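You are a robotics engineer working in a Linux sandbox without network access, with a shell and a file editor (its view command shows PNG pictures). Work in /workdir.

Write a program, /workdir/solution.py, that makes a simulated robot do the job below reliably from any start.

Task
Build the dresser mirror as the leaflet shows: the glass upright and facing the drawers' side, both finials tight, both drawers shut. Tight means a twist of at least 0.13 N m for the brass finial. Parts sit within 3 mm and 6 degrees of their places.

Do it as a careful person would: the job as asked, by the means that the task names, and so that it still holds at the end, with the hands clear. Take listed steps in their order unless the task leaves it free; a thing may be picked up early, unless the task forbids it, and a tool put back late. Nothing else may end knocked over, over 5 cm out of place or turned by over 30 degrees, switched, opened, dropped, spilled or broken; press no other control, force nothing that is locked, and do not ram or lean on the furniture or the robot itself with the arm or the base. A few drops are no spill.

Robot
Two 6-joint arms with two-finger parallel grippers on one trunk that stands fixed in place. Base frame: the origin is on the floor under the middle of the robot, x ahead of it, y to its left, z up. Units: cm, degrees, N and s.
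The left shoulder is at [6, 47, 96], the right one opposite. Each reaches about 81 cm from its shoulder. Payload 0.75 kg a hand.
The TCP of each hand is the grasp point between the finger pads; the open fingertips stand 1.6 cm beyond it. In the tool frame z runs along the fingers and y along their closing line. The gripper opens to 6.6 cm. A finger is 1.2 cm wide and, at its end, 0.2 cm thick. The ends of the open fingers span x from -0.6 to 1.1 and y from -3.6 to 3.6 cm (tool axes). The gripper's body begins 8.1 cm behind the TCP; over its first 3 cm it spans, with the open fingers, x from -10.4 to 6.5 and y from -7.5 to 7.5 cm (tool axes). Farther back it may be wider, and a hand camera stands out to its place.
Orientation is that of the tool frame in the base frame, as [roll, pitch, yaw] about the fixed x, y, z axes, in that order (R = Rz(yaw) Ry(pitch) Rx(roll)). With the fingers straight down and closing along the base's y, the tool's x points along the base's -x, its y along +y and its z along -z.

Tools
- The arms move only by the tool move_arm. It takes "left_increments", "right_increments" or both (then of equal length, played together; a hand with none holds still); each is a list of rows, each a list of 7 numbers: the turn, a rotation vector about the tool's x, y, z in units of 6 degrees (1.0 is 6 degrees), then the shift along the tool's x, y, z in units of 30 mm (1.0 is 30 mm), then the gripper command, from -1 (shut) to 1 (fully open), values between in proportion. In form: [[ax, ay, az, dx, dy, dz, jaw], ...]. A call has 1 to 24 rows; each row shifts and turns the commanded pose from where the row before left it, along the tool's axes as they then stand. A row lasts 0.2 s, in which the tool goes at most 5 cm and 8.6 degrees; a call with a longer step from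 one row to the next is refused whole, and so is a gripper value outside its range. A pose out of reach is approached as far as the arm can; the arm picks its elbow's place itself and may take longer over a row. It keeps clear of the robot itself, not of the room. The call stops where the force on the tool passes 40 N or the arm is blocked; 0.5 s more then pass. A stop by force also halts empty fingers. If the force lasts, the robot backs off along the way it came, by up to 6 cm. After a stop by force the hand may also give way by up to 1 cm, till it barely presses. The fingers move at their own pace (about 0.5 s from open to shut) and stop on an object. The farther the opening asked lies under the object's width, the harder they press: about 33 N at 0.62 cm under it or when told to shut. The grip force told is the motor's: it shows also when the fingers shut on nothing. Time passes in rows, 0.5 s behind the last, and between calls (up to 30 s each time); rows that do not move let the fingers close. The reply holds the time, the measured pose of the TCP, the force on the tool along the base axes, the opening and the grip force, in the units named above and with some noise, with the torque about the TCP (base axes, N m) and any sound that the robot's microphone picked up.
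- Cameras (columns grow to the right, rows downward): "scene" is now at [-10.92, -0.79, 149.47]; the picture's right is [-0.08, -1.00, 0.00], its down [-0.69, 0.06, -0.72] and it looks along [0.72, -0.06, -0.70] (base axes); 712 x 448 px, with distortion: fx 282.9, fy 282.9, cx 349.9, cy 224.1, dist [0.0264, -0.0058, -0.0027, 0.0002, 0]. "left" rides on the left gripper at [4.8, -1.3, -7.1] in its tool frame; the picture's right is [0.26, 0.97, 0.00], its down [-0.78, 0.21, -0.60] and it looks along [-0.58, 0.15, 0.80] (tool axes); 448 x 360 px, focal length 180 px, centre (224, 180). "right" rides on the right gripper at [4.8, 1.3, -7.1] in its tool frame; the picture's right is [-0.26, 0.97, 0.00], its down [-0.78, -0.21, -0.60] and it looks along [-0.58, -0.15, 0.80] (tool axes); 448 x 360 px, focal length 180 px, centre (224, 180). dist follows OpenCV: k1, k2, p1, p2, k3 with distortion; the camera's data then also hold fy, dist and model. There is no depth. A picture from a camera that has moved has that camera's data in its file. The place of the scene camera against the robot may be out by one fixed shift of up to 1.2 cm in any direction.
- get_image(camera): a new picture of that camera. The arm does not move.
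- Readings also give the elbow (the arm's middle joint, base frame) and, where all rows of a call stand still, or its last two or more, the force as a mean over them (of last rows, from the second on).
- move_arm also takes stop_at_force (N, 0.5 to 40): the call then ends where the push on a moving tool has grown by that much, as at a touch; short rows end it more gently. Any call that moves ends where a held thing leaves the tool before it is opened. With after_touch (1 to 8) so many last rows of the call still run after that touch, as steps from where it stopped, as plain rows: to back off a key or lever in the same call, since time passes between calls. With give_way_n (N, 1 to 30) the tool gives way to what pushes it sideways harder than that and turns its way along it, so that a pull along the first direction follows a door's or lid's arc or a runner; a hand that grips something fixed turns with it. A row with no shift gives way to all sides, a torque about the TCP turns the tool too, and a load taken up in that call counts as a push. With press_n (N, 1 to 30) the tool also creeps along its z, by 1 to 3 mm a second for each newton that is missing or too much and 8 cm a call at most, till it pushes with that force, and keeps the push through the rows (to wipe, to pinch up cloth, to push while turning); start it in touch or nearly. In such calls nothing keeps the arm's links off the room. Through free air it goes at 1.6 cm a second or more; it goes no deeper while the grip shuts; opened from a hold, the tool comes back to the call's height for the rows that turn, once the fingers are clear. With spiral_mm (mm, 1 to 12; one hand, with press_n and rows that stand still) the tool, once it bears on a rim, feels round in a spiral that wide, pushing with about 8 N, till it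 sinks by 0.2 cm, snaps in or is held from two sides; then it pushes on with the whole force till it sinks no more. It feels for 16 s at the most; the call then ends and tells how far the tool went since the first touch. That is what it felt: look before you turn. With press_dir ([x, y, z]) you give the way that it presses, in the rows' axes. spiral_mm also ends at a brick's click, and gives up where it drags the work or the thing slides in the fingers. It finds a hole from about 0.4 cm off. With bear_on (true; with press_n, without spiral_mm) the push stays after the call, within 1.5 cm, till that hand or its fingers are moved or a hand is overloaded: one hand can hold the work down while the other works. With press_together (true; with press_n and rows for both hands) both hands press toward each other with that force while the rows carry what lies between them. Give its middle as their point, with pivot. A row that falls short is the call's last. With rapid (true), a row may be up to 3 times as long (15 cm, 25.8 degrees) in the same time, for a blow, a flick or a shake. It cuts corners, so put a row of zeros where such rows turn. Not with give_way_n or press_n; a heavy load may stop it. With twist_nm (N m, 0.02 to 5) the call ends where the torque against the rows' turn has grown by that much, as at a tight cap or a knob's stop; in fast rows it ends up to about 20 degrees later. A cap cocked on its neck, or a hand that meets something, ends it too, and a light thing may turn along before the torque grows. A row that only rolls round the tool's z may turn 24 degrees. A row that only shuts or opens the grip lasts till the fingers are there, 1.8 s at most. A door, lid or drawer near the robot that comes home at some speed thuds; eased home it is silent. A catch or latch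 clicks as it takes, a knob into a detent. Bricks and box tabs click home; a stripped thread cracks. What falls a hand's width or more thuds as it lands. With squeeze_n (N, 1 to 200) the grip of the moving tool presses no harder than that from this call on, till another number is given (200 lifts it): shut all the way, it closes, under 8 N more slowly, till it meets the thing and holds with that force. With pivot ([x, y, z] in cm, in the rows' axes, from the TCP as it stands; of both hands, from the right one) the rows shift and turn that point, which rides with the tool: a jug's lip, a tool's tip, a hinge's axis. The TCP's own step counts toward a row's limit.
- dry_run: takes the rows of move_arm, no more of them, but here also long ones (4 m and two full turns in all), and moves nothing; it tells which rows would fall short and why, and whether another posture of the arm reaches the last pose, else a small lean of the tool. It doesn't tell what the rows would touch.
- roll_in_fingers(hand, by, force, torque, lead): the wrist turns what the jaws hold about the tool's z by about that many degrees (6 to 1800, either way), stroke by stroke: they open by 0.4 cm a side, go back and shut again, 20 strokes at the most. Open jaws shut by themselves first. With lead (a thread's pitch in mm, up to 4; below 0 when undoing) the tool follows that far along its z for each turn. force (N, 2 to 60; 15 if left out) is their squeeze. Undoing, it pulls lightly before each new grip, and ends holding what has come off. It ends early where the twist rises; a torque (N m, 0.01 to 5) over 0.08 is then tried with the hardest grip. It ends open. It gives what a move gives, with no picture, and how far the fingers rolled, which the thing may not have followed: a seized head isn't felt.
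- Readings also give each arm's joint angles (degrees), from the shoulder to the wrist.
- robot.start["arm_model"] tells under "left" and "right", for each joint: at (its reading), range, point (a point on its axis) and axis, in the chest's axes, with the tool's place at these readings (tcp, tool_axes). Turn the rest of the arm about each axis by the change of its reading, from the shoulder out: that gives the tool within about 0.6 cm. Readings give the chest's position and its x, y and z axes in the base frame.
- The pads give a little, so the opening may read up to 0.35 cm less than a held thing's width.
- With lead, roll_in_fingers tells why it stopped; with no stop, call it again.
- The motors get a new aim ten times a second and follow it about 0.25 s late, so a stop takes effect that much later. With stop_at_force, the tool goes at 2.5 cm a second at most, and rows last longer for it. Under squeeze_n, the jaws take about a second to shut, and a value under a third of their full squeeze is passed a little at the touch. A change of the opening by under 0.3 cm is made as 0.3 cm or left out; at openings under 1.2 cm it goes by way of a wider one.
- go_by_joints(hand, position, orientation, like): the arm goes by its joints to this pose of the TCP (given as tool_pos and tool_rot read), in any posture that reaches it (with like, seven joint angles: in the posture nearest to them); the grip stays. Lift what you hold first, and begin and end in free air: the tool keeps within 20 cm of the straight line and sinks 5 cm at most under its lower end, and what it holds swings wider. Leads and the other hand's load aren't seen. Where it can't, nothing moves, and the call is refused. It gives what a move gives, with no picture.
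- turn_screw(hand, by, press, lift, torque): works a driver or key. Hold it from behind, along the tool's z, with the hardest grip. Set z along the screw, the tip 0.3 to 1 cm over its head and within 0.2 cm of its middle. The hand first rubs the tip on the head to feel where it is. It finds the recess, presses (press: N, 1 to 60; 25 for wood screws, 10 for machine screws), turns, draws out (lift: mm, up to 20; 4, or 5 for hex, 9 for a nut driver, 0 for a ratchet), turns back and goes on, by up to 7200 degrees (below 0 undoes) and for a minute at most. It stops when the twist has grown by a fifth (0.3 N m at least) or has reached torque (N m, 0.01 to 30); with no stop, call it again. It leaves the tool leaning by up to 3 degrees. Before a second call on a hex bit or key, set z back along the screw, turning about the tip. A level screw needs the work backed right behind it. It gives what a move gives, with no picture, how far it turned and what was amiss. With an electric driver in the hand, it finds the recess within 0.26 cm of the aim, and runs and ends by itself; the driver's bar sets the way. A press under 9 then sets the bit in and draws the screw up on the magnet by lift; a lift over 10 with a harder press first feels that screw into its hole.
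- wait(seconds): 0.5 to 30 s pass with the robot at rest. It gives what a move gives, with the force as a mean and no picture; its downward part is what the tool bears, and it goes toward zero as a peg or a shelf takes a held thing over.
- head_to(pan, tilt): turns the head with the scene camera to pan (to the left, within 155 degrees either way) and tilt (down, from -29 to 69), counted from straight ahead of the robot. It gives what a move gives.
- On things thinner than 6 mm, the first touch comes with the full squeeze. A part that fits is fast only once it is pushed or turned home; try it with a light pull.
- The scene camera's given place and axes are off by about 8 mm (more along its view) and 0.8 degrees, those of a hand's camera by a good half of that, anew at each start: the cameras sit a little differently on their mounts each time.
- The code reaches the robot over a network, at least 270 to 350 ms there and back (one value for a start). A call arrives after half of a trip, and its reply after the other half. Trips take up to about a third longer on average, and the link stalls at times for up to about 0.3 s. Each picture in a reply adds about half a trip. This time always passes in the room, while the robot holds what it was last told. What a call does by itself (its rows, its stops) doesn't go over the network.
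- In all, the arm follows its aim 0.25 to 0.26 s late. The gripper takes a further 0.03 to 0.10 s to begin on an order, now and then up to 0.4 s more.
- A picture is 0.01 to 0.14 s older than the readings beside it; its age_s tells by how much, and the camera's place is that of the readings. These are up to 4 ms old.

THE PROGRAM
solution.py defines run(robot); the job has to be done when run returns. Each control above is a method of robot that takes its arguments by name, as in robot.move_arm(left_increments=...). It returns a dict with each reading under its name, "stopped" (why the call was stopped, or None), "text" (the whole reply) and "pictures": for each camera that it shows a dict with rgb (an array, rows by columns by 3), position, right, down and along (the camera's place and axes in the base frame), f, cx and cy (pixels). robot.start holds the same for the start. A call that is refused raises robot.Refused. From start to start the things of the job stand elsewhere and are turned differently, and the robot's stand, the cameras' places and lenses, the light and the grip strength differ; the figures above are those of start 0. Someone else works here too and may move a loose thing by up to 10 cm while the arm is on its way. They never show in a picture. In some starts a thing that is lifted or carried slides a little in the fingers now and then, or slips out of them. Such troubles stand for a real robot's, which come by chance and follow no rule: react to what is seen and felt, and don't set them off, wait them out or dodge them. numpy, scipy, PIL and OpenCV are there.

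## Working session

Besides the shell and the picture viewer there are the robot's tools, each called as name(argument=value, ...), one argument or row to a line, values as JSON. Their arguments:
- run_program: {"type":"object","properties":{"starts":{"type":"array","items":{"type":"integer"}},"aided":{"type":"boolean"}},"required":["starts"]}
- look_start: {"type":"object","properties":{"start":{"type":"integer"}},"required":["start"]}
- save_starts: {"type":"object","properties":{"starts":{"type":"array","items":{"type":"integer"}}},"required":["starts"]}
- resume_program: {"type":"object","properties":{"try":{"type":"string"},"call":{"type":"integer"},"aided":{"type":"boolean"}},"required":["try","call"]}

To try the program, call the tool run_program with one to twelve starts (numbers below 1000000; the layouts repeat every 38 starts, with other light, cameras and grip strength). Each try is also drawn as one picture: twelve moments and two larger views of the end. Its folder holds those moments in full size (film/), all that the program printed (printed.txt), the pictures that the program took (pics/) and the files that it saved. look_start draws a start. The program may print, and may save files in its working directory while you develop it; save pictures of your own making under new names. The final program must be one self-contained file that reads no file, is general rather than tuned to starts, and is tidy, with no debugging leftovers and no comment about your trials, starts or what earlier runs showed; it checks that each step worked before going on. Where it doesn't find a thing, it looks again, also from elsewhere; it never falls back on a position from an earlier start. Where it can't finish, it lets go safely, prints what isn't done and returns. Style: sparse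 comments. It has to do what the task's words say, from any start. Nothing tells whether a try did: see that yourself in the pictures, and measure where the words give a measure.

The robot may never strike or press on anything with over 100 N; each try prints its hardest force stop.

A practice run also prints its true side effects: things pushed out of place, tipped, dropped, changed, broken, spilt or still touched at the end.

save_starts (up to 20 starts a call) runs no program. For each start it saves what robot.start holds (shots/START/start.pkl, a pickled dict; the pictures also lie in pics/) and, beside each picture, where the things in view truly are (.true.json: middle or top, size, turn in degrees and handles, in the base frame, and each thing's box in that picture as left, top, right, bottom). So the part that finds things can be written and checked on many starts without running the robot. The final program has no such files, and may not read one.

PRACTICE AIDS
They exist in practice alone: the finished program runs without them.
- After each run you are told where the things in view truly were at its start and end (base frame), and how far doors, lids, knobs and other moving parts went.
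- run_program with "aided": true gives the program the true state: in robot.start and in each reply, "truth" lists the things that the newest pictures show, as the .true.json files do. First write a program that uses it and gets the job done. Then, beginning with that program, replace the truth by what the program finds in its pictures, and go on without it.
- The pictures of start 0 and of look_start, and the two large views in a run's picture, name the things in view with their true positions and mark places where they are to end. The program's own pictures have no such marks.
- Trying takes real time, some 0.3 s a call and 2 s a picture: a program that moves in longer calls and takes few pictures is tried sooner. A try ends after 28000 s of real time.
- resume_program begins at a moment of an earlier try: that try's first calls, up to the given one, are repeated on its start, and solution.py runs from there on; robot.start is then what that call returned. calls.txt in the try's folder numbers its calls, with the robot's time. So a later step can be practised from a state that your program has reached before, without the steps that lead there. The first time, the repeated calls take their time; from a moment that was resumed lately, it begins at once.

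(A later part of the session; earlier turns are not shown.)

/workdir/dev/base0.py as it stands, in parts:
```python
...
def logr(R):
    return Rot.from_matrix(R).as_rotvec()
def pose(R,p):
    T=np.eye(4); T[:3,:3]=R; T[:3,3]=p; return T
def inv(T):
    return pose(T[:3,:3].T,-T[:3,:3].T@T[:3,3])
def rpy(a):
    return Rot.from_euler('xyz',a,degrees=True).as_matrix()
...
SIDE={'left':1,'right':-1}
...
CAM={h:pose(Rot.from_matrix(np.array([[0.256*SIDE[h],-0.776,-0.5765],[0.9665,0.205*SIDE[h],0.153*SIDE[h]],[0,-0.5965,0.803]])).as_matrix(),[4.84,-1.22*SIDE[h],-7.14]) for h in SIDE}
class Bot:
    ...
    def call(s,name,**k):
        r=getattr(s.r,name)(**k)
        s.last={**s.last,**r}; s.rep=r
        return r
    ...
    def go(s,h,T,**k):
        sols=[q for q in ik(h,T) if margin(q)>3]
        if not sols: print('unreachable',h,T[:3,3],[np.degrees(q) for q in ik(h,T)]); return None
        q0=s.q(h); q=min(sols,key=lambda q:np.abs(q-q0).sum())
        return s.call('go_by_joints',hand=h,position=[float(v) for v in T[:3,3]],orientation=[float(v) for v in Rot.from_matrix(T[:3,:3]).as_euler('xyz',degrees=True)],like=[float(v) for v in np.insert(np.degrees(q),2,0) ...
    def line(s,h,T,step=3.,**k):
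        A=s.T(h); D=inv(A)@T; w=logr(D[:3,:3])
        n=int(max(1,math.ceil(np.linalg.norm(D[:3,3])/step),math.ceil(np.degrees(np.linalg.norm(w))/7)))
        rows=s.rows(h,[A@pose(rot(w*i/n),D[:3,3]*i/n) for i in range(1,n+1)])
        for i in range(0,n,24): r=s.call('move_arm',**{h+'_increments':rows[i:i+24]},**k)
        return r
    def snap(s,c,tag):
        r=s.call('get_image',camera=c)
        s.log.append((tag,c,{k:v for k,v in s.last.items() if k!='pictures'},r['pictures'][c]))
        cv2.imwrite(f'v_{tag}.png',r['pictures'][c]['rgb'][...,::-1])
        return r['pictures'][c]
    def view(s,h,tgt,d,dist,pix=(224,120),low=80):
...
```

View /tmp/m1.png

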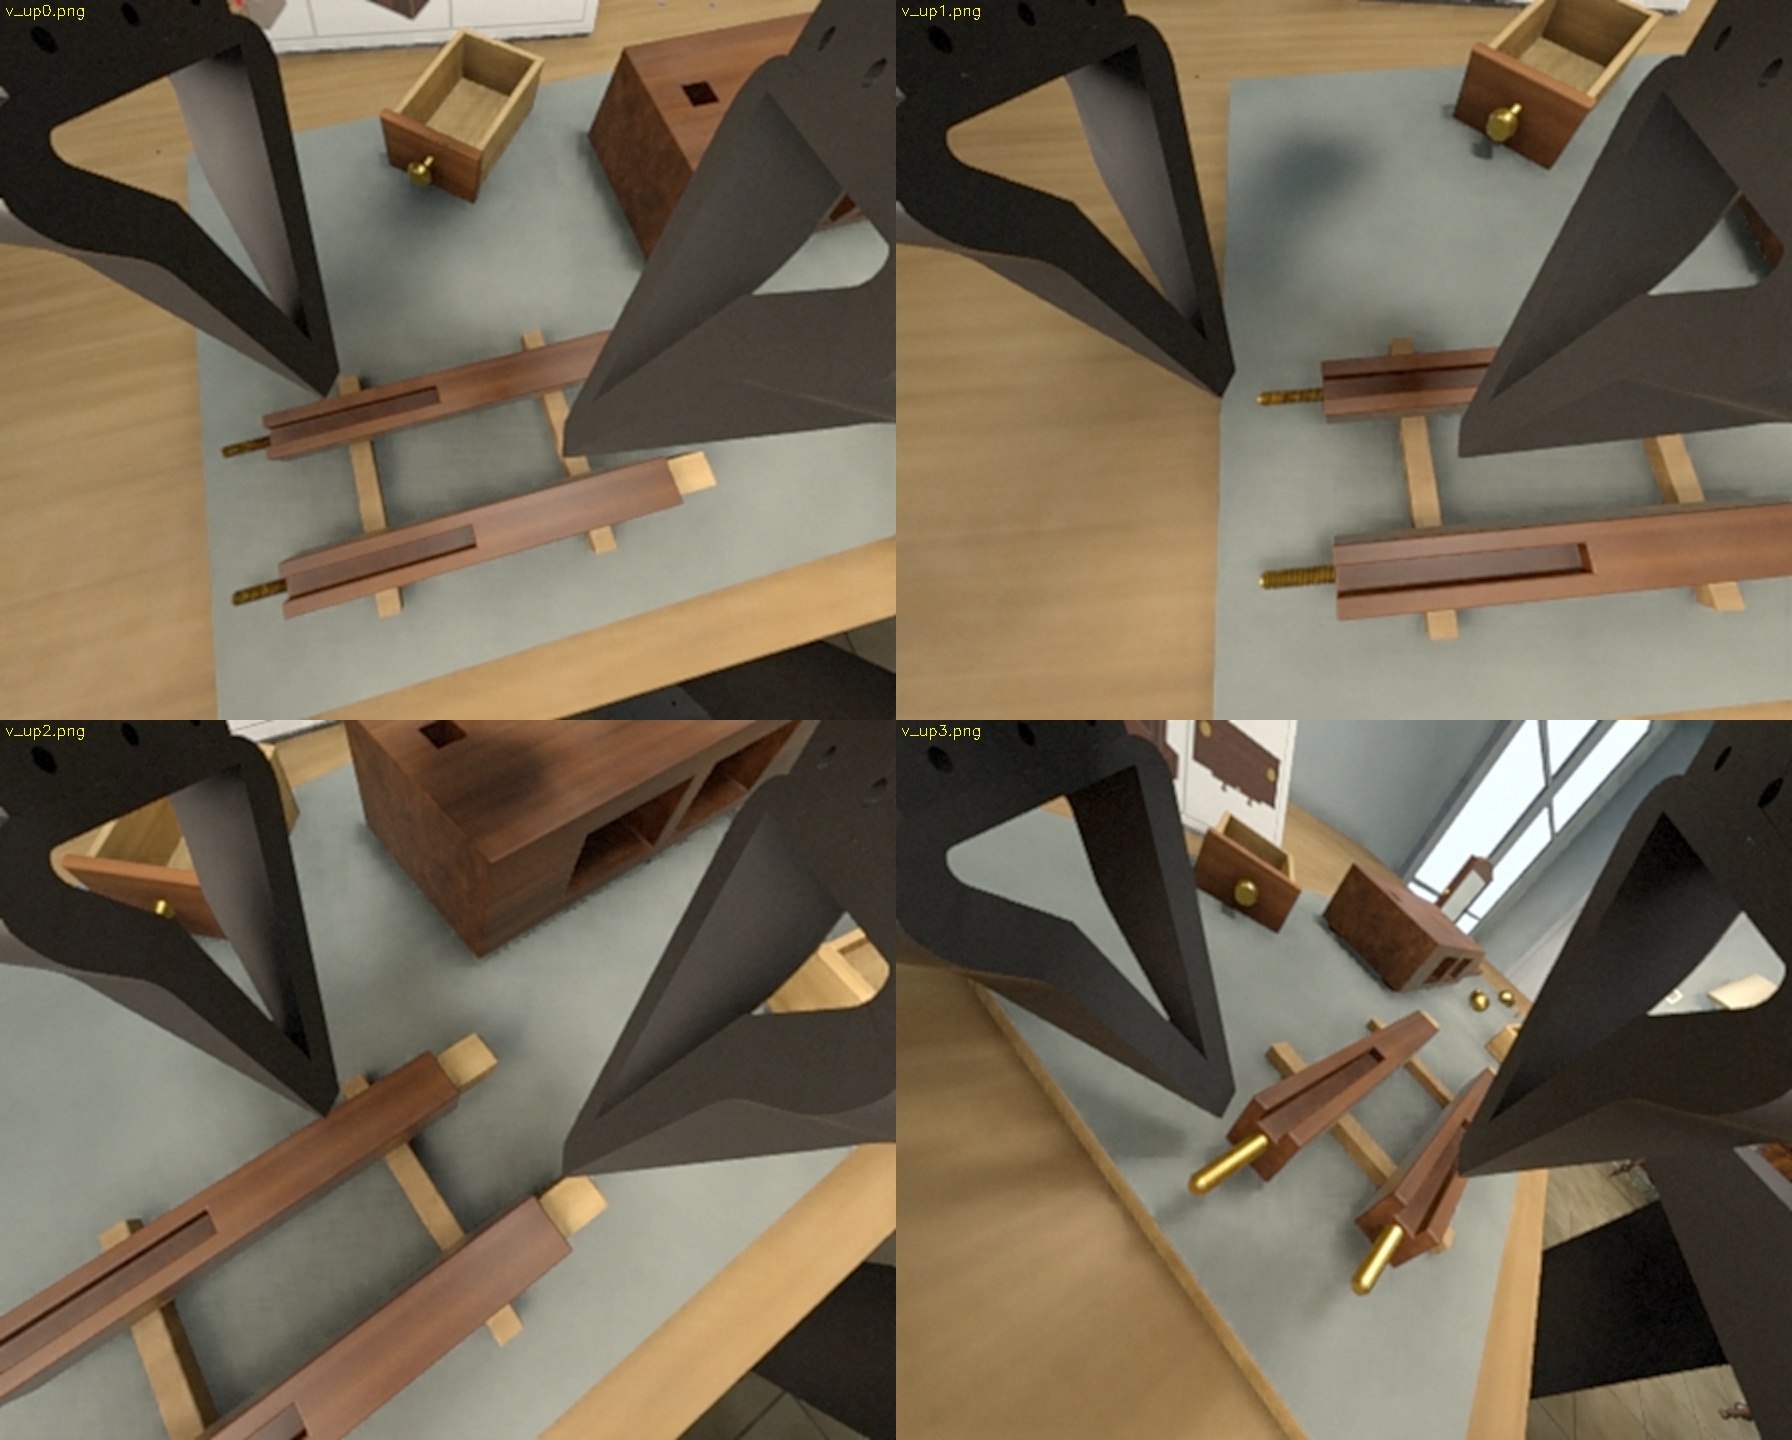

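View /tmp/m2.png

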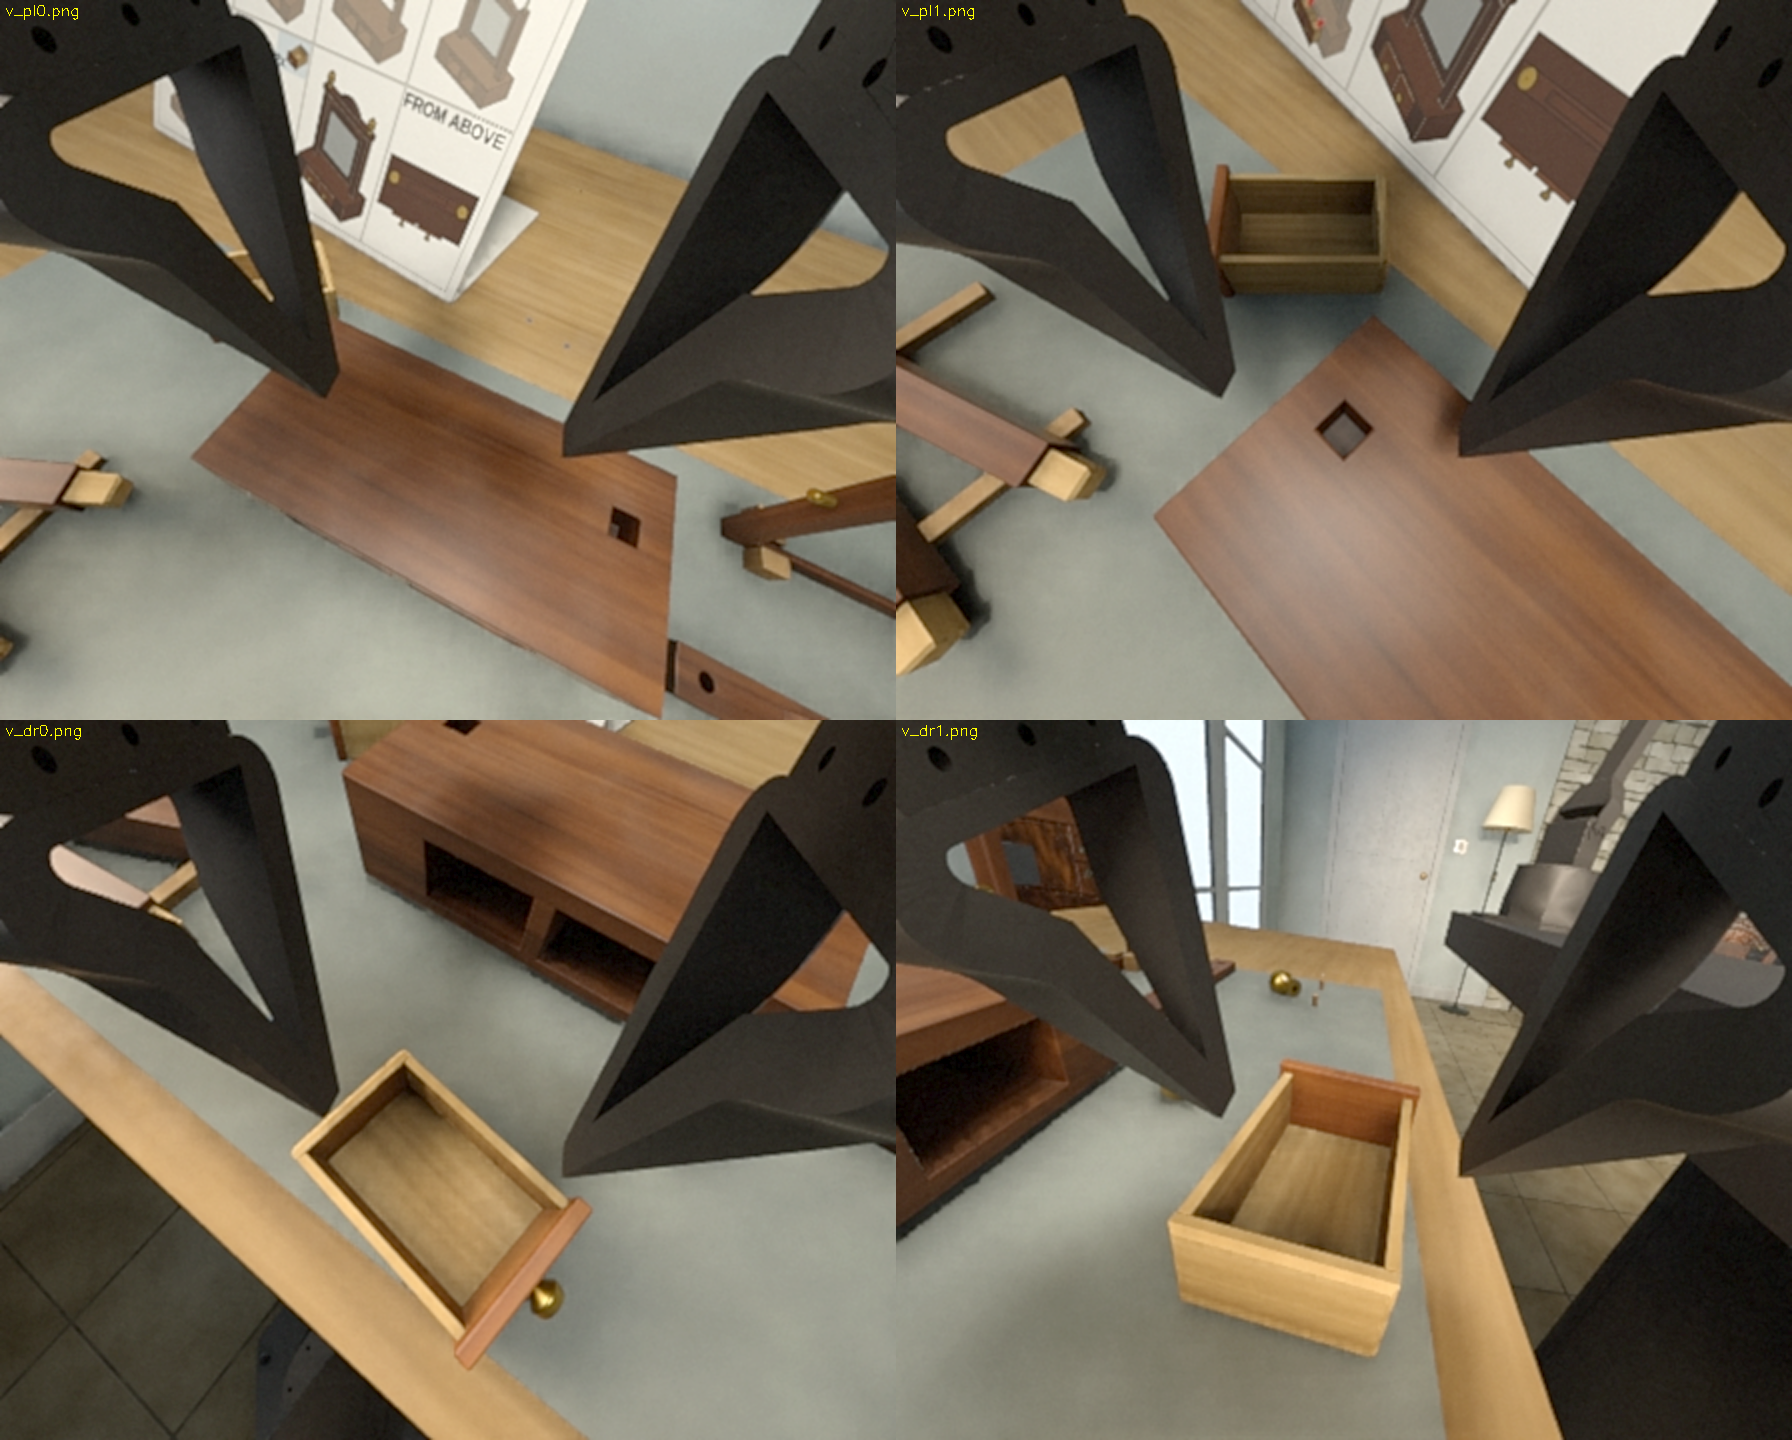

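View /tmp/m.png

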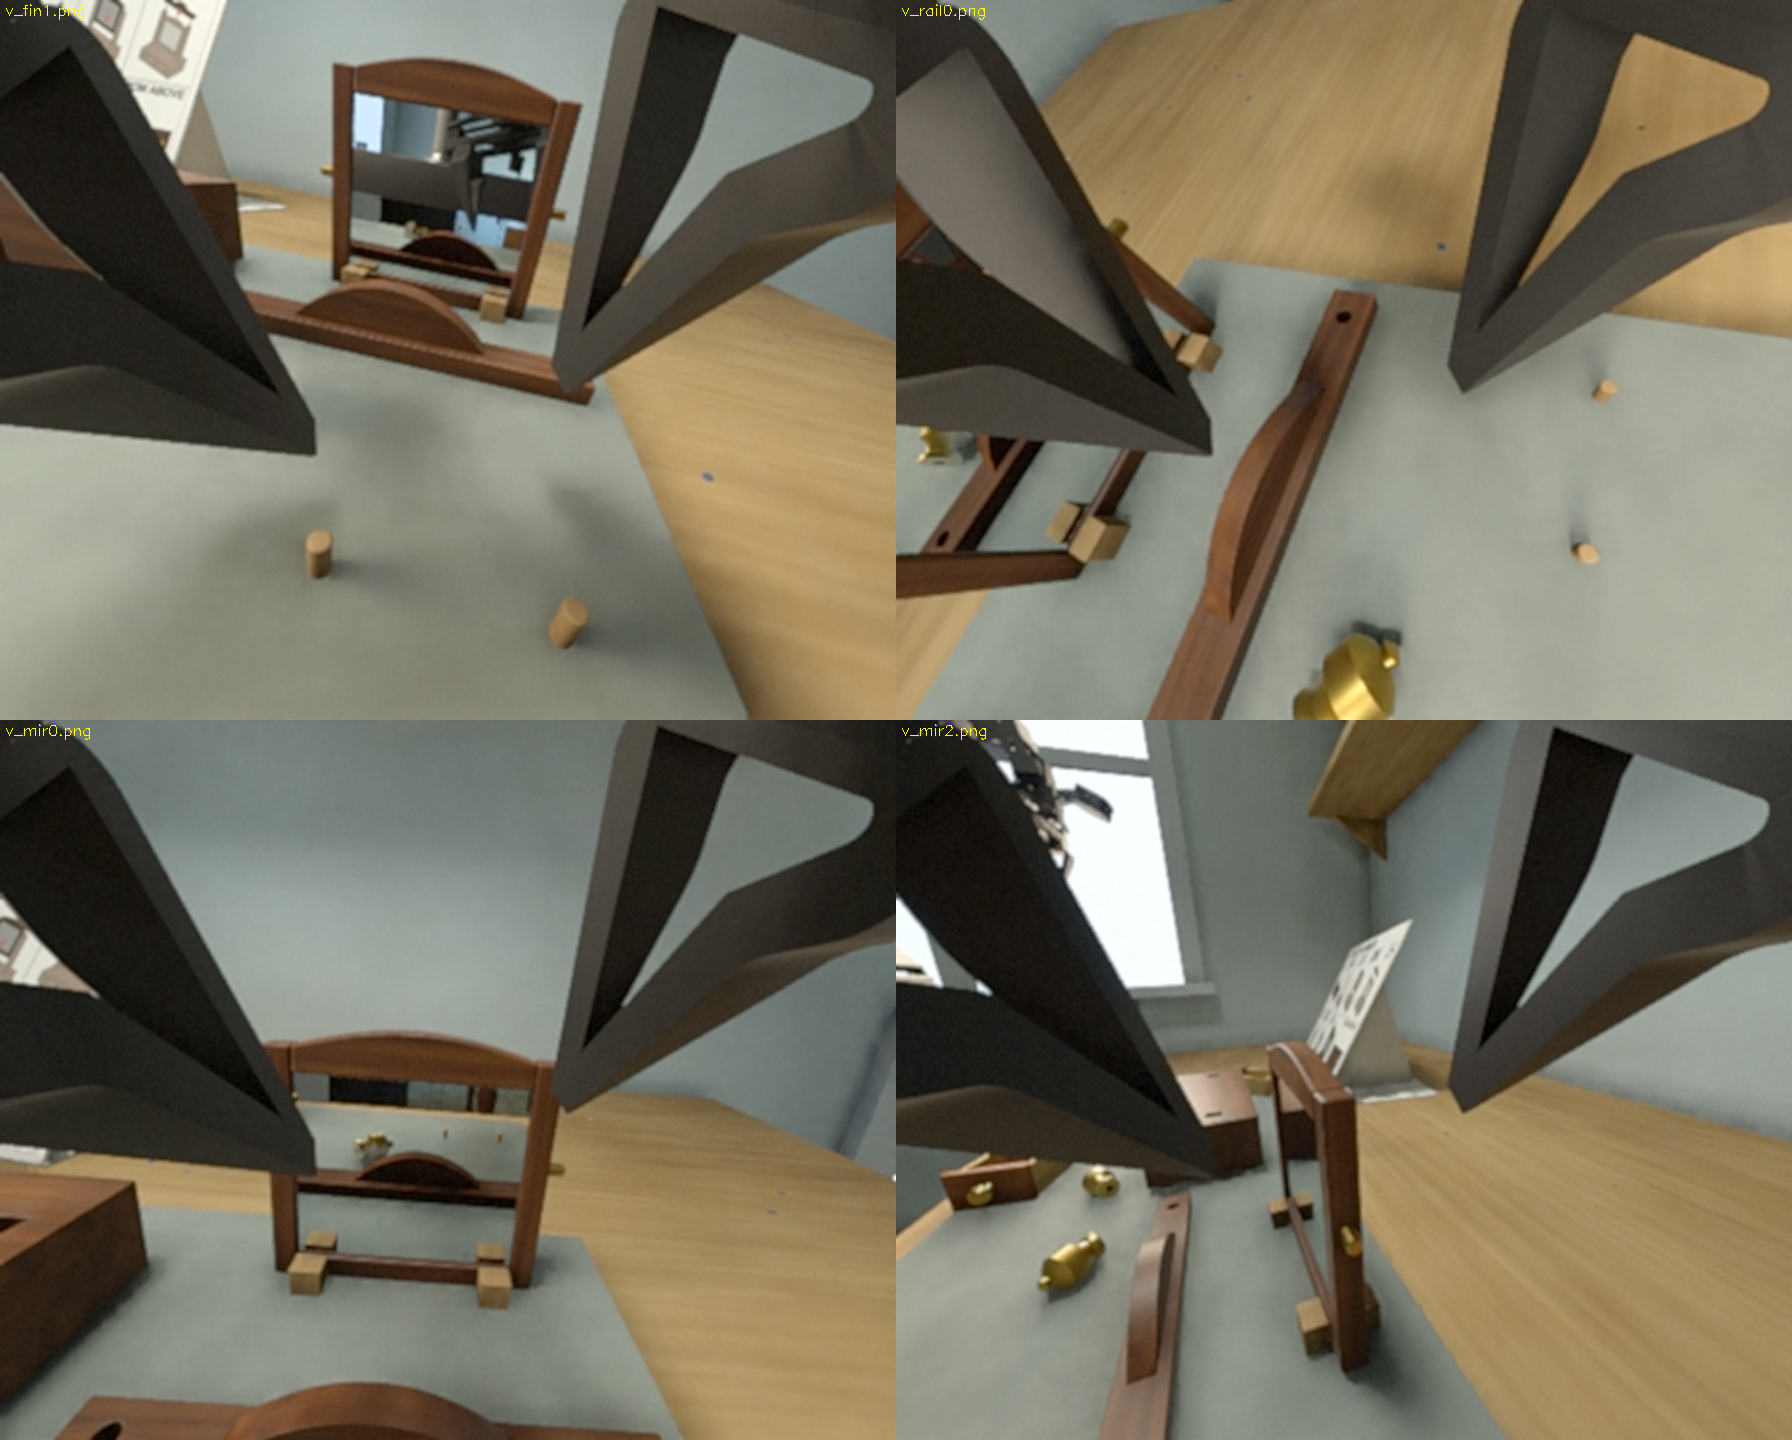

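View /workdir/runs/004_start33/film.png

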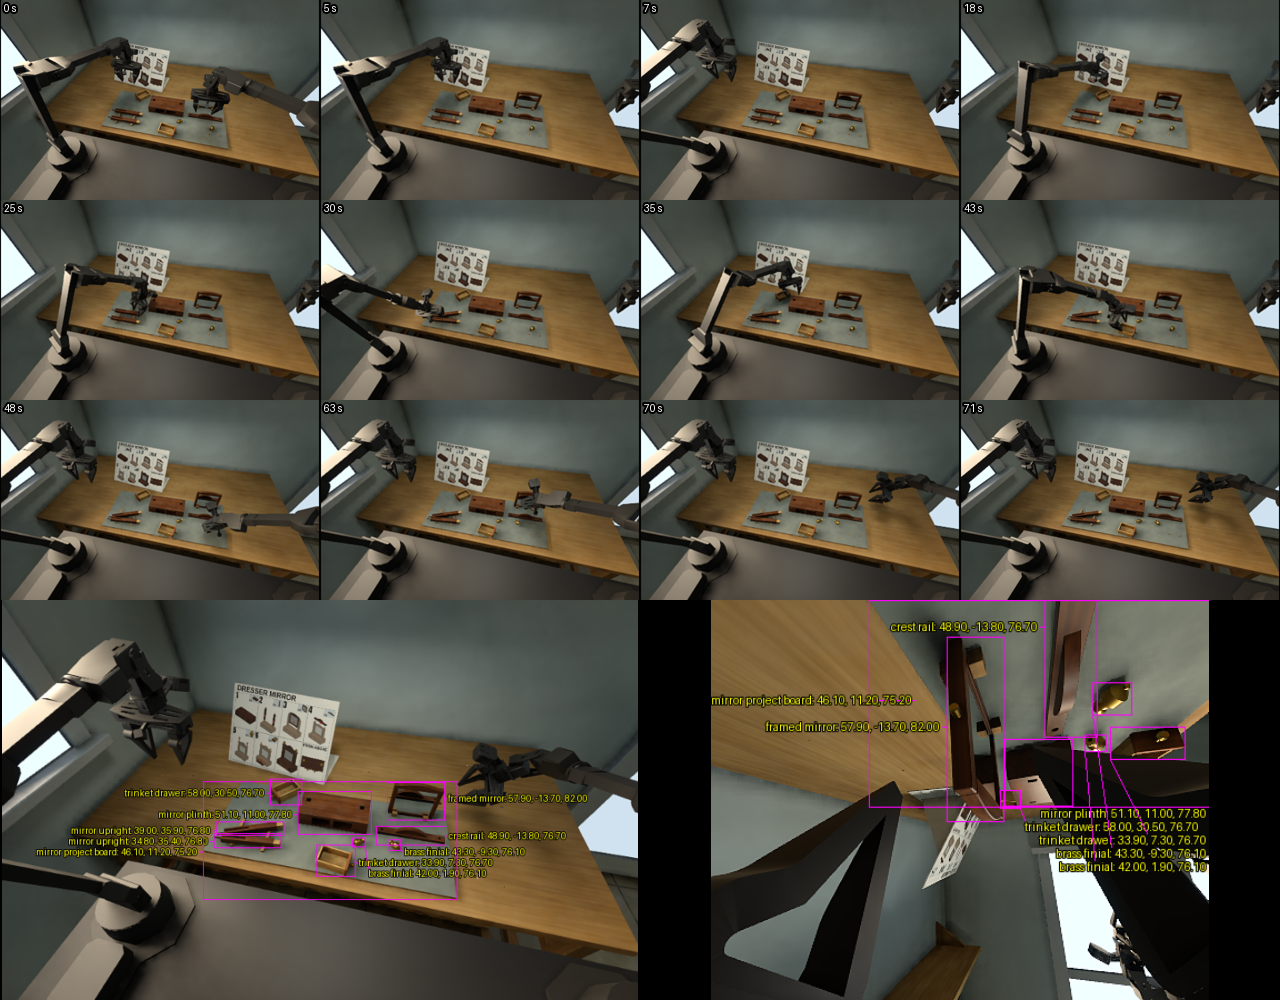

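```bash
cd /workdir && cat > /tmp/c.py <<'E'
exec(open('/workdir/dev/base0.py').read())
import json
cs={'left':[], 'right':[]}
for s in range(38):
    d=pickle.load(open(f'shots/{s}/start.pkl','rb'))
    P=d['pictures']
    for h in cs:
        p=P[h]; C=pose(np.column_stack([p['right'],p['down'],p['along']]),p['position'])
        D=inv(pose(rpy(d[h+'_tool_rot']),d[h+'_tool_pos']))@C
        cs[h].append([*D[:3,3],*np.degrees(logr(CAM[h][:3,:3].T@D[:3,:3])),p['f']])
    if s<12: print(s,P['scene']['f'],P['scene']['cx'],P['scene']['dist'],P['scene']['position'],d['head pan, tilt'],d['left_tool_pos'],d['right_tool_pos'],d['chest position'])
for h in cs: print(np.mean(cs[h],0),np.std(cs[h],0))
for s in range(0,38,3):
    T={t['name']:t for t in json.load(open(f'shots/{s}/pics/000_scene.true.json'))['things']}
    print(s,T['mirror project board']['centre'],T['mirror project board']['yaw'],T['mirror plinth']['centre'],T.get('framed mirror',{}).get('centre'),T['mirror upright']['centre'],T['mirror project board']['foot_top_z'])
E
python3 /tmp/c.py; pip list 2>/dev/null | head -40; which gcc cc g++
```

```text
0 282.9 349.9 [ 0.03 -0.01 -0.    0.    0.  ] [-10.92  -0.79 149.47] [-4.6, 44.1] [33.02, 12.79, 103.91] [26.3, -12.19, 109.16] [0.0, -0.01, 96.01]
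1 276.4 349.9 [ 0.03 -0.01 -0.    0.    0.  ] [-11.78  -0.99 148.28] [-6.3, 51.3] [28.18, 6.88, 105.05] [35.05, -22.84, 103.78] [-0.0, -0.01, 96.0]
2 321.5 349.9 [ 0.03 -0.01 -0.    0.    0.  ] [-11.06   2.24 149.6 ] [13.1, 43.3] [33.13, 12.44, 101.46] [33.53, -11.48, 105.19] [-0.01, -0.01, 96.01]
3 315.4 349.9 [ 0.03 -0.01 -0.    0.    0.  ] [-10.81   0.66 149.63] [3.9, 43.2] [33.02, 12.81, 98.81] [32.28, -14.55, 105.26] [-0.02, -0.0, 96.0]
4 365.8 349.9 [ 0.03 -0.01 -0.    0.    0.  ] [-10.78   0.17 149.65] [1.0, 43.1] [31.7, 15.79, 103.47] [31.34, -16.48, 108.58] [-0.01, -0.02, 96.01]
5 330.6 349.9 [ 0.03 -0.01 -0.    0.    0.  ] [-10.93   1.11 149.51] [6.4, 43.9] [31.7, 15.69, 105.15] [33.95, -9.78, 98.65] [-0.01, -0.01, 95.99]
6 273.4 349.9 [ 0.03 -0.01 -0.    0.    0.  ] [-10.59   0.32 149.98] [1.9, 41.1] [33.83, 10.37, 98.61] [31.22, -16.78, 107.16] [-0.0, 0.01, 95.99]
7 364.8 349.9 [ 0.03 -0.01 -0.    0.    0.  ] [-12.61   0.21 147.3 ] [1.5, 57.9] [34.47, 23.67, 109.32] [34.56, -7.6, 98.72] [-0.01, 0.0, 95.99]
8 314.8 349.9 [ 0.03 -0.01 -0.    0.    0.  ] [-10.99  -2.32 149.74] [-13.4, 42.5] [34.91, 6.14, 98.59] [35.34, -22.32, 104.44] [0.0, 0.0, 96.0]
9 296.1 349.9 [ 0.03 -0.01 -0.    0.    0.  ] [-11.55   2.14 148.84] [13.2, 47.8] [34.06, 9.61, 98.61] [32.52, -14.02, 101.75] [0.0, 0.01, 96.0]
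10 266.4 349.9 [ 0.03 -0.01 -0.    0.    0.  ] [-12.48  -0.98 147.48] [-6.8, 56.6] [31.52, 16.3, 108.87] [32.02, -15.18, 106.11] [-0.01, -0.01, 96.01]
11 344.4 349.9 [ 0.03 -0.01 -0.    0.    0.  ] [-11.6   -0.6  148.45] [-3.8, 50.2] [33.92, 10.03, 102.29] [37.49, -18.54, 101.43] [-0.02, 0.01, 96.01]
[  4.83  -1.27  -7.12  -0.02  -0.02  -0.03 179.5 ] [0.07 0.06 0.03 0.07 0.05 0.05 0.  ]
[  4.81   1.26  -7.17  -0.03   0.     0.   179.5 ] [0.06 0.06 0.02 0.06 0.05 0.05 0.  ]
0 [53.1, 5.1, 75.2] -90.0 [55.0, 8.6, 77.8] [64.7, -19.8, 82.0] [48.4, 29.5, 76.8] [74.0, 76.5]
3 [52.6, 5.3, 75.2] -88.0 [57.2, 9.4, 77.8] [64.8, -19.4, 82.0] [47.4, 29.6, 76.8] [74.0, 76.5]
6 [51.3, 5.4, 75.2] -93.0 [56.3, 5.2, 77.8] [61.4, -20.2, 82.0] [48.2, 30.1, 76.8] [74.0, 76.5]
9 [52.7, 5.0, 75.2] -88.0 [57.7, 5.1, 77.8] [64.9, -19.7, 82.0] [47.5, 29.3, 76.8] [74.0, 76.5]
12 [46.4, 5.3, 75.2] -91.0 [49.9, 1.8, 77.8] [57.5, -19.8, 82.0] [42.3, 29.9, 76.8] [74.0, 76.5]
15 [57.1, 0.3, 75.2] -90.0 [59.5, 3.2, 77.8] [68.8, -24.6, 82.0] [52.4, 24.7, 76.8] [74.0, 76.5]
18 [52.2, 5.7, 75.2] -90.0 [57.2, 5.7, 77.8] [63.7, -19.3, 82.0] [47.8, 30.2, 76.8] [74.0, 76.5]
21 [47.0, -5.0, 75.2] -90.0 [52.0, -5.0, 77.8] [58.5, -30.0, 82.0] [42.5, 19.4, 76.8] [74.0, 76.5]
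24 [44.5, 0.5, 75.2] -90.0 [49.5, 0.5, 77.8] [55.8, -24.6, 82.0] [40.2, 25.0, 76.8] [74.0, 76.5]
27 [47.7, -3.1, 75.2] -90.0 [52.7, -3.1, 77.8] [59.3, -28.0, 82.0] [43.1, 21.3, 76.8] [74.0, 76.5]
30 [42.8, 10.7, 75.2] -91.0 [44.8, 13.9, 77.8] [54.0, -14.4, 82.0] [38.5, 35.2, 76.8] [74.0, 76.5]
33 [46.1, 11.2, 75.2] -89.0 [51.1, 11.2, 77.8] [57.9, -13.7, 82.0] [41.2, 35.5, 76.8] [74.0, 76.5]
36 [47.5, 4.6, 75.2] -88.0 [52.5, 8.8, 77.8] [59.7, -20.1, 82.0] [42.4, 28.9, 76.8] [74.0, 76.5]which: no gcc in (/usr/local/sbin:/usr/local/bin:/usr/sbin:/usr/bin:/sbin:/bin)
which: no cc in (/usr/local/sbin:/usr/local/bin:/usr/sbin:/usr/bin:/sbin:/bin)
which: no g++ in (/usr/local/sbin:/usr/local/bin:/usr/sbin:/usr/bin:/sbin:/bin)
```

```bash
cd /workdir/dev && mkdir -p src && cat > src/a_geometry.py <<'E'
"""Builds the dresser mirror: uprights, mirror, crest rail, finials, drawers.

Parts are found by fitting solid models to the edges in the pictures. One Kalman filter holds the
parts' poses together with the errors of the arms and cameras. Units: cm, N, radians.
"""
import itertools
import math

import cv2
import numpy as np
from scipy import ndimage
from scipy.spatial.transform import Rotation

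DEG = math.pi / 180
X, Y, Z = np.eye(3)


# ---------------------------------------------------------------- geometry

def norm(v):
    return float(np.linalg.norm(v))


def unit(v):
    return np.asarray(v, float) / norm(v)


def rot(v):
    return cv2.Rodrigues(np.asarray(v, float))[0]


def rotvec(R):
    return Rotation.from_matrix(R).as_rotvec()


def pose(R=None, p=(0, 0, 0)):
    T = np.eye(4)
    if R is not None:
        T[:3, :3] = R
    T[:3, 3] = p
    return T


def shift(x=0.0, y=0.0, z=0.0):
    return pose(None, (x, y, z))


def turn(axis, angle):
    return pose(rot(np.asarray(axis, float) * angle))


def inv(T):
    return pose(T[:3, :3].T, -T[:3, :3].T @ T[:3, 3])


def apply(T, points):
    return np.asarray(points, float) @ T[:3, :3].T + T[:3, 3]


def frame(z, x):
    """Rotation with the given z axis and its x axis as near to x as can be."""
    z = unit(z)
    x = unit(np.asarray(x, float) - z * np.dot(x, z))
    return np.column_stack([x, np.cross(z, x), z])


def nudged(T, d):
    """T shifted by d[:3] and turned about its own origin by d[3:], both along the outer axes."""
    return pose(rot(d[3:]) @ T[:3, :3], T[:3, 3] + d[:3])


def gap(A, B):
    """The nudge that takes A to B."""
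    return np.concatenate([B[:3, 3] - A[:3, 3], rotvec(B[:3, :3] @ A[:3, :3].T)])


def blend(A, B, t):
    return nudged(A, gap(A, B) * t)


def angle_between(a, b):
    return math.acos(np.clip(np.dot(unit(a), unit(b)), -1, 1))


def heading(v):
    return math.atan2(v[1], v[0])


def wrap(a):
    return (a + math.pi) % (2 * math.pi) - math.pi


def skew(v):
    return np.array([[0, -v[2], v[1]], [v[2], 0, -v[0]], [-v[1], v[0], 0]])
E
cat > src/b_solids.py <<'E'


# ---------------------------------------------------------------- solid models

NOTHING, WOOD, PALE, BRASS, BOARD, TABLE, HOLE, GLASS, ROBOT = range(9)


class Solid:
    """Convex body between two matching rings of corners."""

    def __init__(self, a, b, material):
        a, b = np.asarray(a, float), np.asarray(b, float)
        n = len(a)
        self.material = material
        self.corners = np.vstack([a, b])
        self.centre = self.corners.mean(0)
        self.radius = np.linalg.norm(self.corners - self.centre, axis=1).max()
        a2, b2 = np.roll(a, -1, 0), np.roll(b, -1, 0)
        normals = np.vstack([np.cross(a2 - b, b2 - a), np.cross(a, a2).sum(0), np.cross(b, b2).sum(0)])
        normals /= np.linalg.norm(normals, axis=1, keepdims=True)
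        anchors = np.vstack([(a + a2 + b + b2) / 4, a[:1], b[:1]])
        self.normals = normals * np.sign(((anchors - self.centre) * normals).sum(1))[:, None]
        self.offsets = (self.normals * anchors).sum(1)
        self.edges = [e for i in range(n) for e in
                      ((a[i], b[i], i, (i - 1) % n), (a[i], a2[i], i, n), (b[i], b2[i], i, n + 1))]


def box(x0, x1, y0, y1, z0, z1, material, taper=0.0):
    def ring(z, d):
        return [(x0 + d, y0 + d, z), (x1 - d, y0 + d, z), (x1 - d, y1 - d, z), (x0 + d, y1 - d, z)]
    return [Solid(ring(z0, 0), ring(z1, taper), material)]


def lathe(profile, material, at=np.eye(4), sides=16):
    t = np.arange(sides) * 2 * math.pi / sides
    rings = [apply(at, np.column_stack([r * np.cos(t), r * np.sin(t), np.full(sides, z)])) for z, r in profile]
    return [Solid(a, b, material) for a, b in zip(rings, rings[1:])]


def arch(half, thick, base, side, top, material):
    """Board standing in the xz plane whose top is a circular arc."""
    rise = top - side
    r = (half * half + rise * rise) / (2 * rise)
    outline = [(x, top - r + math.sqrt(r * r - x * x)) for x in np.linspace(-half, half, 11)]
    outline += [(half, base), (-half, base)]
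    return [Solid(*[[(x, y, z) for x, z in outline] for y in (-thick / 2, thick / 2)], material)]


class Shape:
    """Solids with points strung along their edges."""

    def __init__(self, solids, spacing=0.2):
        self.solids = solids
        self.corners = np.vstack([s.corners for s in solids])
        self.low, self.high = self.corners.min(0), self.corners.max(0)
        rows = []
        for s in solids:
            for p, q, f, g in s.edges:
                n = max(1, round(norm(q - p) / spacing + 0.013))
                t = (np.arange(n)[:, None] + 0.5) / n
                rest = np.concatenate([unit(q - p), s.normals[f], s.normals[g]])
                rows.append(np.hstack([p + t * (q - p), np.tile(rest, (n, 1))]))
        self.points, self.tangents, self.face_a, self.face_b = np.split(np.vstack(rows), 4, axis=1)
        self.sharp = (self.face_a * self.face_b).sum(1) < 0.8

    def outline(self, eye):
        """Indices of the points on creases or on the silhouette, as seen from eye."""
        a = ((eye - self.points) * self.face_a).sum(1) > 0
        b = ((eye - self.points) * self.face_b).sum(1) > 0
        return np.flatnonzero((a != b) | (a & self.sharp))

    def depth_inside(self, points):
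        """How far each point lies inside the shape; negative outside."""
        return np.max([(s.offsets - points @ s.normals.T).min(1) for s in self.solids], axis=0)


def cast(items, eye, rays):
    """Distance, material, normal and item number of what each unit ray from eye meets first."""
    n = len(rays)
    depth, material, normal, owner = np.full(n, 1e4), np.zeros(n, int), np.zeros((n, 3)), np.full(n, -1)
    for k, (shape, T) in enumerate(items):
        o, d = apply(inv(T), eye), rays @ T[:3, :3]
        for s in shape.solids:
            c = s.centre - o
            reach = c @ c - s.radius ** 2
            i = np.flatnonzero(d @ c > math.sqrt(reach)) if reach > 0 else np.arange(n)
            if not len(i):
                continue
            slope = d[i] @ s.normals.T
            slope[slope == 0] = 1e-12
            t = (s.offsets - s.normals @ o) / slope
            entering = np.where(slope < 0, t, -1e9)
            face = entering.argmax(1)
            near = entering[np.arange(len(i)), face]
            hit = (near > 0) & (near < np.where(slope > 0, t, 1e9).min(1)) & (near < depth[i])
            i = i[hit]
            depth[i], material[i], owner[i] = near[hit], s.material, k
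            normal[i] = s.normals[face[hit]] @ T[:3, :3].T
    return depth, material, normal, owner
E
cat > par.py <<'E'
import json,os
PAR=dict(
 pl_foot=0.3, mo_x=8.8, mo_y=2.0, mo_w=0.75, op_x0=0.6, op_x1=6.2, op_z0=1.1, op_z1=4.0,
 up_len=16.8, up_ten=1.7, te_w=0.75, te_tap=0.1, gr_z=8.8, gr_w=0.45, gr_d=0.55, st_r=0.27,
 mi_w=7.4, mi_st=1.3, mi_h=13.3, mi_side=13.0, mi_tr=11.3, mi_br=1.2, mi_b0=0.0, mi_rt=0.55, mi_bt=0.55, pin_z=7.0, pin_r=0.3, gl=0.1,
 ra_h=1.1, ra_hole=0.38, cr_w=5.2, cr_t=0.9, ra_x=8.8,
 dr_w=2.7, dr_l=8.4, dr_h=2.8, dr_z=0.2, dr_t=0.4, dr_fl=0.5, dr_ft=0.6, kn_r=0.65, kn_s=0.25, kn_z=1.8, kn_a=0.8, kn_b=1.3,
 bo_t=0.9, ba_x0=-29.8, ba_x1=-19.3, ba_w=0.45, ba_y0=-12.5, ba_y1=-2.5, bl_x=5.3, bl_w=0.8, bl_in=0.65, bl_out=2.0, mi_cx=25.0, mi_cy=11.5, pg_x0=25., pg_x1=31., pg_y=-8., pg_r=0.25, pg_h=0.9,
 f_r0=0.85, f_z0=0.35, f_z1=0.7, f_r1=0.55, f_z2=1.2, f_z3=1.65, f_z4=2.6, f_z5=3.15, f_r5=0.35, f_r6=0.28, f_b=0.28, f_r2=0.6)
if os.path.exists('/workdir/dev/par.json'): PAR.update(json.load(open('/workdir/dev/par.json')))
def make(g,P=None):
    P=type('P',(),P or PAR); box,lathe,arch,Shape,shift,turn=[g[k] for k in 'box lathe arch Shape shift turn'.split()]
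    WOOD,PALE,BRASS,BOARD,TABLE,HOLE,GLASS=[g[k] for k in 'WOOD PALE BRASS BOARD TABLE HOLE GLASS'.split()]
    X,Y,Z,DEG=g['X'],g['Y'],g['Z'],g['DEG']
    def plinth():
        s=box(-11.2,11.2,-5.2,5.2,P.pl_foot,5.8,WOOD)
        for k in (-1,1):
            s+=box(k*P.mo_x-P.mo_w,k*P.mo_x+P.mo_w,P.mo_y-P.mo_w,P.mo_y+P.mo_w,5.79,5.805,HOLE)
            s+=box(k*P.op_x0,k*P.op_x1,-5.205,-5.19,P.op_z0,P.op_z1,HOLE)
        return Shape(s)
    def upright():
        s=box(-1.1,1.1,-1,1,0,P.gr_z,WOOD)+box(-1.1,1.1-P.gr_d,-1,1,P.gr_z,P.up_len,WOOD)
        for k in (-1,1): s+=box(1.1-P.gr_d,1.1,k*P.gr_w,k,P.gr_z,P.up_len,WOOD)
        s+=box(-P.te_w,P.te_w,-P.te_w,P.te_w,0,-P.up_ten,PALE,P.te_tap)
        s+=lathe([(P.up_len,P.st_r),(20.9-P.up_ten,P.st_r)],BRASS)
        return Shape(s)
    def mirror():
        i=P.mi_w-P.mi_st
        s=arch(i,2*P.mi_rt,P.mi_tr,P.mi_side,14.2,WOOD)+box(-i,i,-P.mi_bt,P.mi_bt,P.mi_b0,P.mi_br,WOOD)+box(-i,i,-P.gl,P.gl,P.mi_br,P.mi_tr,GLASS)
        for k in (-1,1):
            s+=box(k*i,k*P.mi_w,-.7,.7,0,P.mi_h,WOOD)+lathe([(P.mi_w,P.pin_r),(8.2,P.pin_r)],BRASS,shift(z=P.pin_z)@turn(Y,k*90*DEG))
        return Shape(s)
    def rail():
        s=box(-10.4,10.4,-1.2,1.2,0,P.ra_h,WOOD)+arch(P.cr_w,P.cr_t,P.ra_h-.05,P.ra_h,3.6,WOOD)
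        for k in (-1,1): s+=lathe([(-.005,P.ra_hole),(P.ra_h+.005,P.ra_hole)],HOLE,shift(k*P.ra_x))
        return Shape(s)
    def drawer():
        w,t,l=P.dr_w,P.dr_t,P.dr_l; z0,z1=P.dr_z,P.dr_z+P.dr_h
        s=box(-3.2,3.2,-P.dr_ft,0,0,3.6,WOOD)+box(-w,w,0,l,z0,z0+P.dr_fl,PALE)+box(-w,w,l-t,l,z0,z1,PALE)
        for k in (-1,1): s+=box(k*(w-t),k*w,0,l,z0,z1,PALE)
        e=10.7-l-P.dr_ft
        s+=lathe([(0,P.kn_s),(P.kn_a,P.kn_s),(P.kn_b,P.kn_r),(e,P.kn_r)],BRASS,shift(0,-P.dr_ft,P.kn_z)@turn(X,90*DEG))
        return Shape(s)
    def finial():
        s=lathe([(0,P.f_r0),(P.f_z0,P.f_r0),(P.f_z1,P.f_r1),(P.f_z2,P.f_r2),(P.f_z3,1.2),(P.f_z4,1.2),(P.f_z5,P.f_r5),(3.7,P.f_r6)],BRASS)
        s+=lathe([(-.005,P.f_b),(.01,P.f_b)],HOLE)
        return Shape(s)
    def board():
        s=box(-37,37,-16,16,-P.bo_t,0,BOARD)
        for x in (P.ba_x0,P.ba_x1): s+=box(x-P.ba_w,x+P.ba_w,P.ba_y0,P.ba_y1,0,.8,PALE)
        for k in (-1,1):
            for j in (-1,1): s+=box(P.mi_cx+k*P.bl_x-P.bl_w,P.mi_cx+k*P.bl_x+P.bl_w,P.mi_cy+j*P.bl_in,P.mi_cy+j*P.bl_out,0,1.6,PALE)
        for x in (P.pg_x0,P.pg_x1): s+=lathe([(0,P.pg_r),(P.pg_h,P.pg_r)],PALE,shift(x,P.pg_y))
        return Shape(s)
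    return dict(plinth=plinth,upright=upright,mirror=mirror,rail=rail,drawer=drawer,finial=finial,board=board)
E
cat > ex2.py <<'E'
def run(robot):
    b=Bot(robot)
    tr={}
    for t in robot.start['truth']: tr.setdefault(t['name'],[]).append(t)
    C=lambda n,i=0: np.array(tr[n][i]['centre'])
    def shot(h,tag,*a,**k):
        T=b.view(h,*a,**k)
        if T is None: print('no view',tag); return
        try:
            if b.T(h)[2,3]<T[2,3]+6 or 1:
                U=b.T(h).copy(); U[2,3]=max(U[2,3],97 if 'mir' in tag else 92)
                if U[2,3]>b.T(h)[2,3]+1: b.line(h,U)
            U=T.copy(); U[2,3]=max(U[2,3],97 if 'mir' in tag else 92)
            r=b.go(h,U)
            if r is None: return
            if U[2,3]>T[2,3]+.5: r=b.line(h,T)
        except robot.Refused as e:
            print(tag,e); return
        b.snap(h,tag)
    b.go('right',pose(rpy([180,0,180]),[30,-50,108]))
    b.go('left',pose(rpy([180,0,180]),[30,55,108]))
    b.snap('scene','scene')
    for h in SIDE:
        b.go(h,pose(rpy([180,0,180]),[42,SIDE[h]*58,92]))
        for j in (1,.5,0,-.5,-1):
            b.jaw[h]=j; b.call('move_arm',**{h+'_increments':[[0,0,0,0,0,0,j]]}); b.snap(h,f'jaw{h}{j}')
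        b.jaw[h]=1; b.call('move_arm',**{h+'_increments':[[0,0,0,0,0,0,1]]})
    pl=C('mirror plinth'); up=(C('mirror upright')+C('mirror upright',1))/2
    dr=sorted([C('trinket drawer',i) for i in (0,1)],key=lambda p:-p[1])
    L='left'
    shot(L,'up0',up,[0,0,-1],20,low=82)
    shot(L,'up1',up+[0,6,0],[0.2,-.5,-1],14,low=82)
    shot(L,'up2',up+[0,-6,0],[0.2,.5,-1],14,low=81)
    shot(L,'up3',up+[0,-3,0],[.8,0,-1],16,low=81)
    shot(L,'up4',up+[0,5,0],[.8,0,-1],15,low=81)
    shot(L,'dl0',dr[0],[.2,0,-1],15,low=83)
    shot(L,'dl1',dr[0],[1,0,-1],15,low=82)
    shot(L,'dl2',dr[0],[.3,-1,-1],15,low=82)
    shot(L,'pl0',pl+[0,4,2],[0.3,-.2,-1],22,low=86)
    shot(L,'pl1',pl+[1,9,3],[0.1,0,-1],13,low=84)
    shot(L,'pl2',pl+[-5,4,0],[1,-.3,-.9],18,low=84)
    shot(L,'pl3',pl+[-5,0,0],[1,0,-.8],22,low=84)
    b.line(L,pose(np.eye(3),[0,0,10])@b.T(L)); b.go('left',pose(rpy([180,0,180]),[30,55,108]))
    R='right'
    shot(R,'pl4',pl+[-5,-4,0],[1,.3,-.9],18,low=84)
    shot(R,'pl5',pl+[0,-6,3],[.3,.3,-1],18,low=84)
    shot(R,'dr0',dr[1],[0,0,-1],15,low=82)
    shot(R,'dr1',dr[1],[.8,0,-1],14,low=82)
    shot(R,'dr2',dr[1],[0,1,-1],14,low=82)
    for i in (0,1):
        f=C('brass finial',i)
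        shot(R,f'fin{i}0',f,[0,0,-1],12.5,low=80)
        shot(R,f'fin{i}1',f,[.6,0,-1],12.5,low=80)
        shot(R,f'fin{i}2',f,[0,.6,-1],12.5,low=80)
    ra=C('crest rail'); mi=C('framed mirror')
    shot(R,'rail0',ra,[.2,0,-1],19,low=84)
    shot(R,'rail1',ra,[1,0,-1],17,low=83)
    shot(R,'rail2',ra+[0,-6,0],[.3,.5,-1],14,low=82)
    shot(R,'mir0',mi,[1,0,-.6],22,low=85)
    shot(R,'mir1',mi+[0,0,4],[.3,0,-1],18,low=93)
    shot(R,'mir2',mi+[0,-6,2],[.5,1,-.7],17,low=86)
    shot(R,'mir3',mi+[0,0,-3],[1,0,-.8],17,low=83)
    pickle.dump(b.log,open('log.pkl','wb'))
E
cat base0.py ex2.py > ../solution.py
```

```text
(no output)
```

run_program(
  starts=[23],
  aided=true,
)

```text
start 23: the program ran to its end; ended at 195 s after 140 calls; force stops 0; side effects: none; picture: runs/005_start23/film.png
truly, at the start (base frame, cm): mirror plinth middle [47.0, 5.0, 77.8], turned -90.0 degrees; mirror upright middle [31.5, 29.4, 76.8], turned -49.0 degrees; trinket drawer middle [53.2, 31.1, 76.7], turned 53.0 degrees; mirror upright middle [37.5, 29.4, 76.8], turned -49.0 degrees; trinket drawer middle [32.8, -13.5, 76.7], turned -90.0 degrees; framed mirror middle [53.5, -20.0, 82.0], turned -90.0 degrees; crest rail middle [44.5, -20.0, 76.7], turned -90.0 degrees; brass finial middle [27.2, -6.4, 76.1], turned 57.0 degrees; brass finial middle [36.0, -20.1, 76.1], turned 162.0 degrees; mirror project board middle [42.0, 5.0, 75.2], turned -90.0 degrees
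truly, at the end (base frame, cm): mirror plinth middle [47.0, 5.0, 77.8], turned -90.0 degrees; mirror upright middle [31.5, 29.4, 76.8], turned -46.0 degrees; trinket drawer middle [53.2, 31.1, 76.7], turned 53.0 degrees; mirror upright middle [37.5, 29.4, 76.8], turned -46.0 degrees; trinket drawer middle [32.8, -13.5, 76.7], turned -90.0 degrees; framed mirror middle [53.5, -20.0, 82.0], turned -90.0 degrees; crest rail middle [44.5, -20.0, 76.7], turned -90.0 degrees; brass finial middle [32.7, -7.0, 76.1], turned -51.0 degrees; brass finial middle [36.1, -19.8, 76.1], turned 79.0 degrees; mirror project board middle [42.0, 5.0, 75.2], turned -90.0 degrees
unreachable left [50.04 13.94 92.  ] []
```

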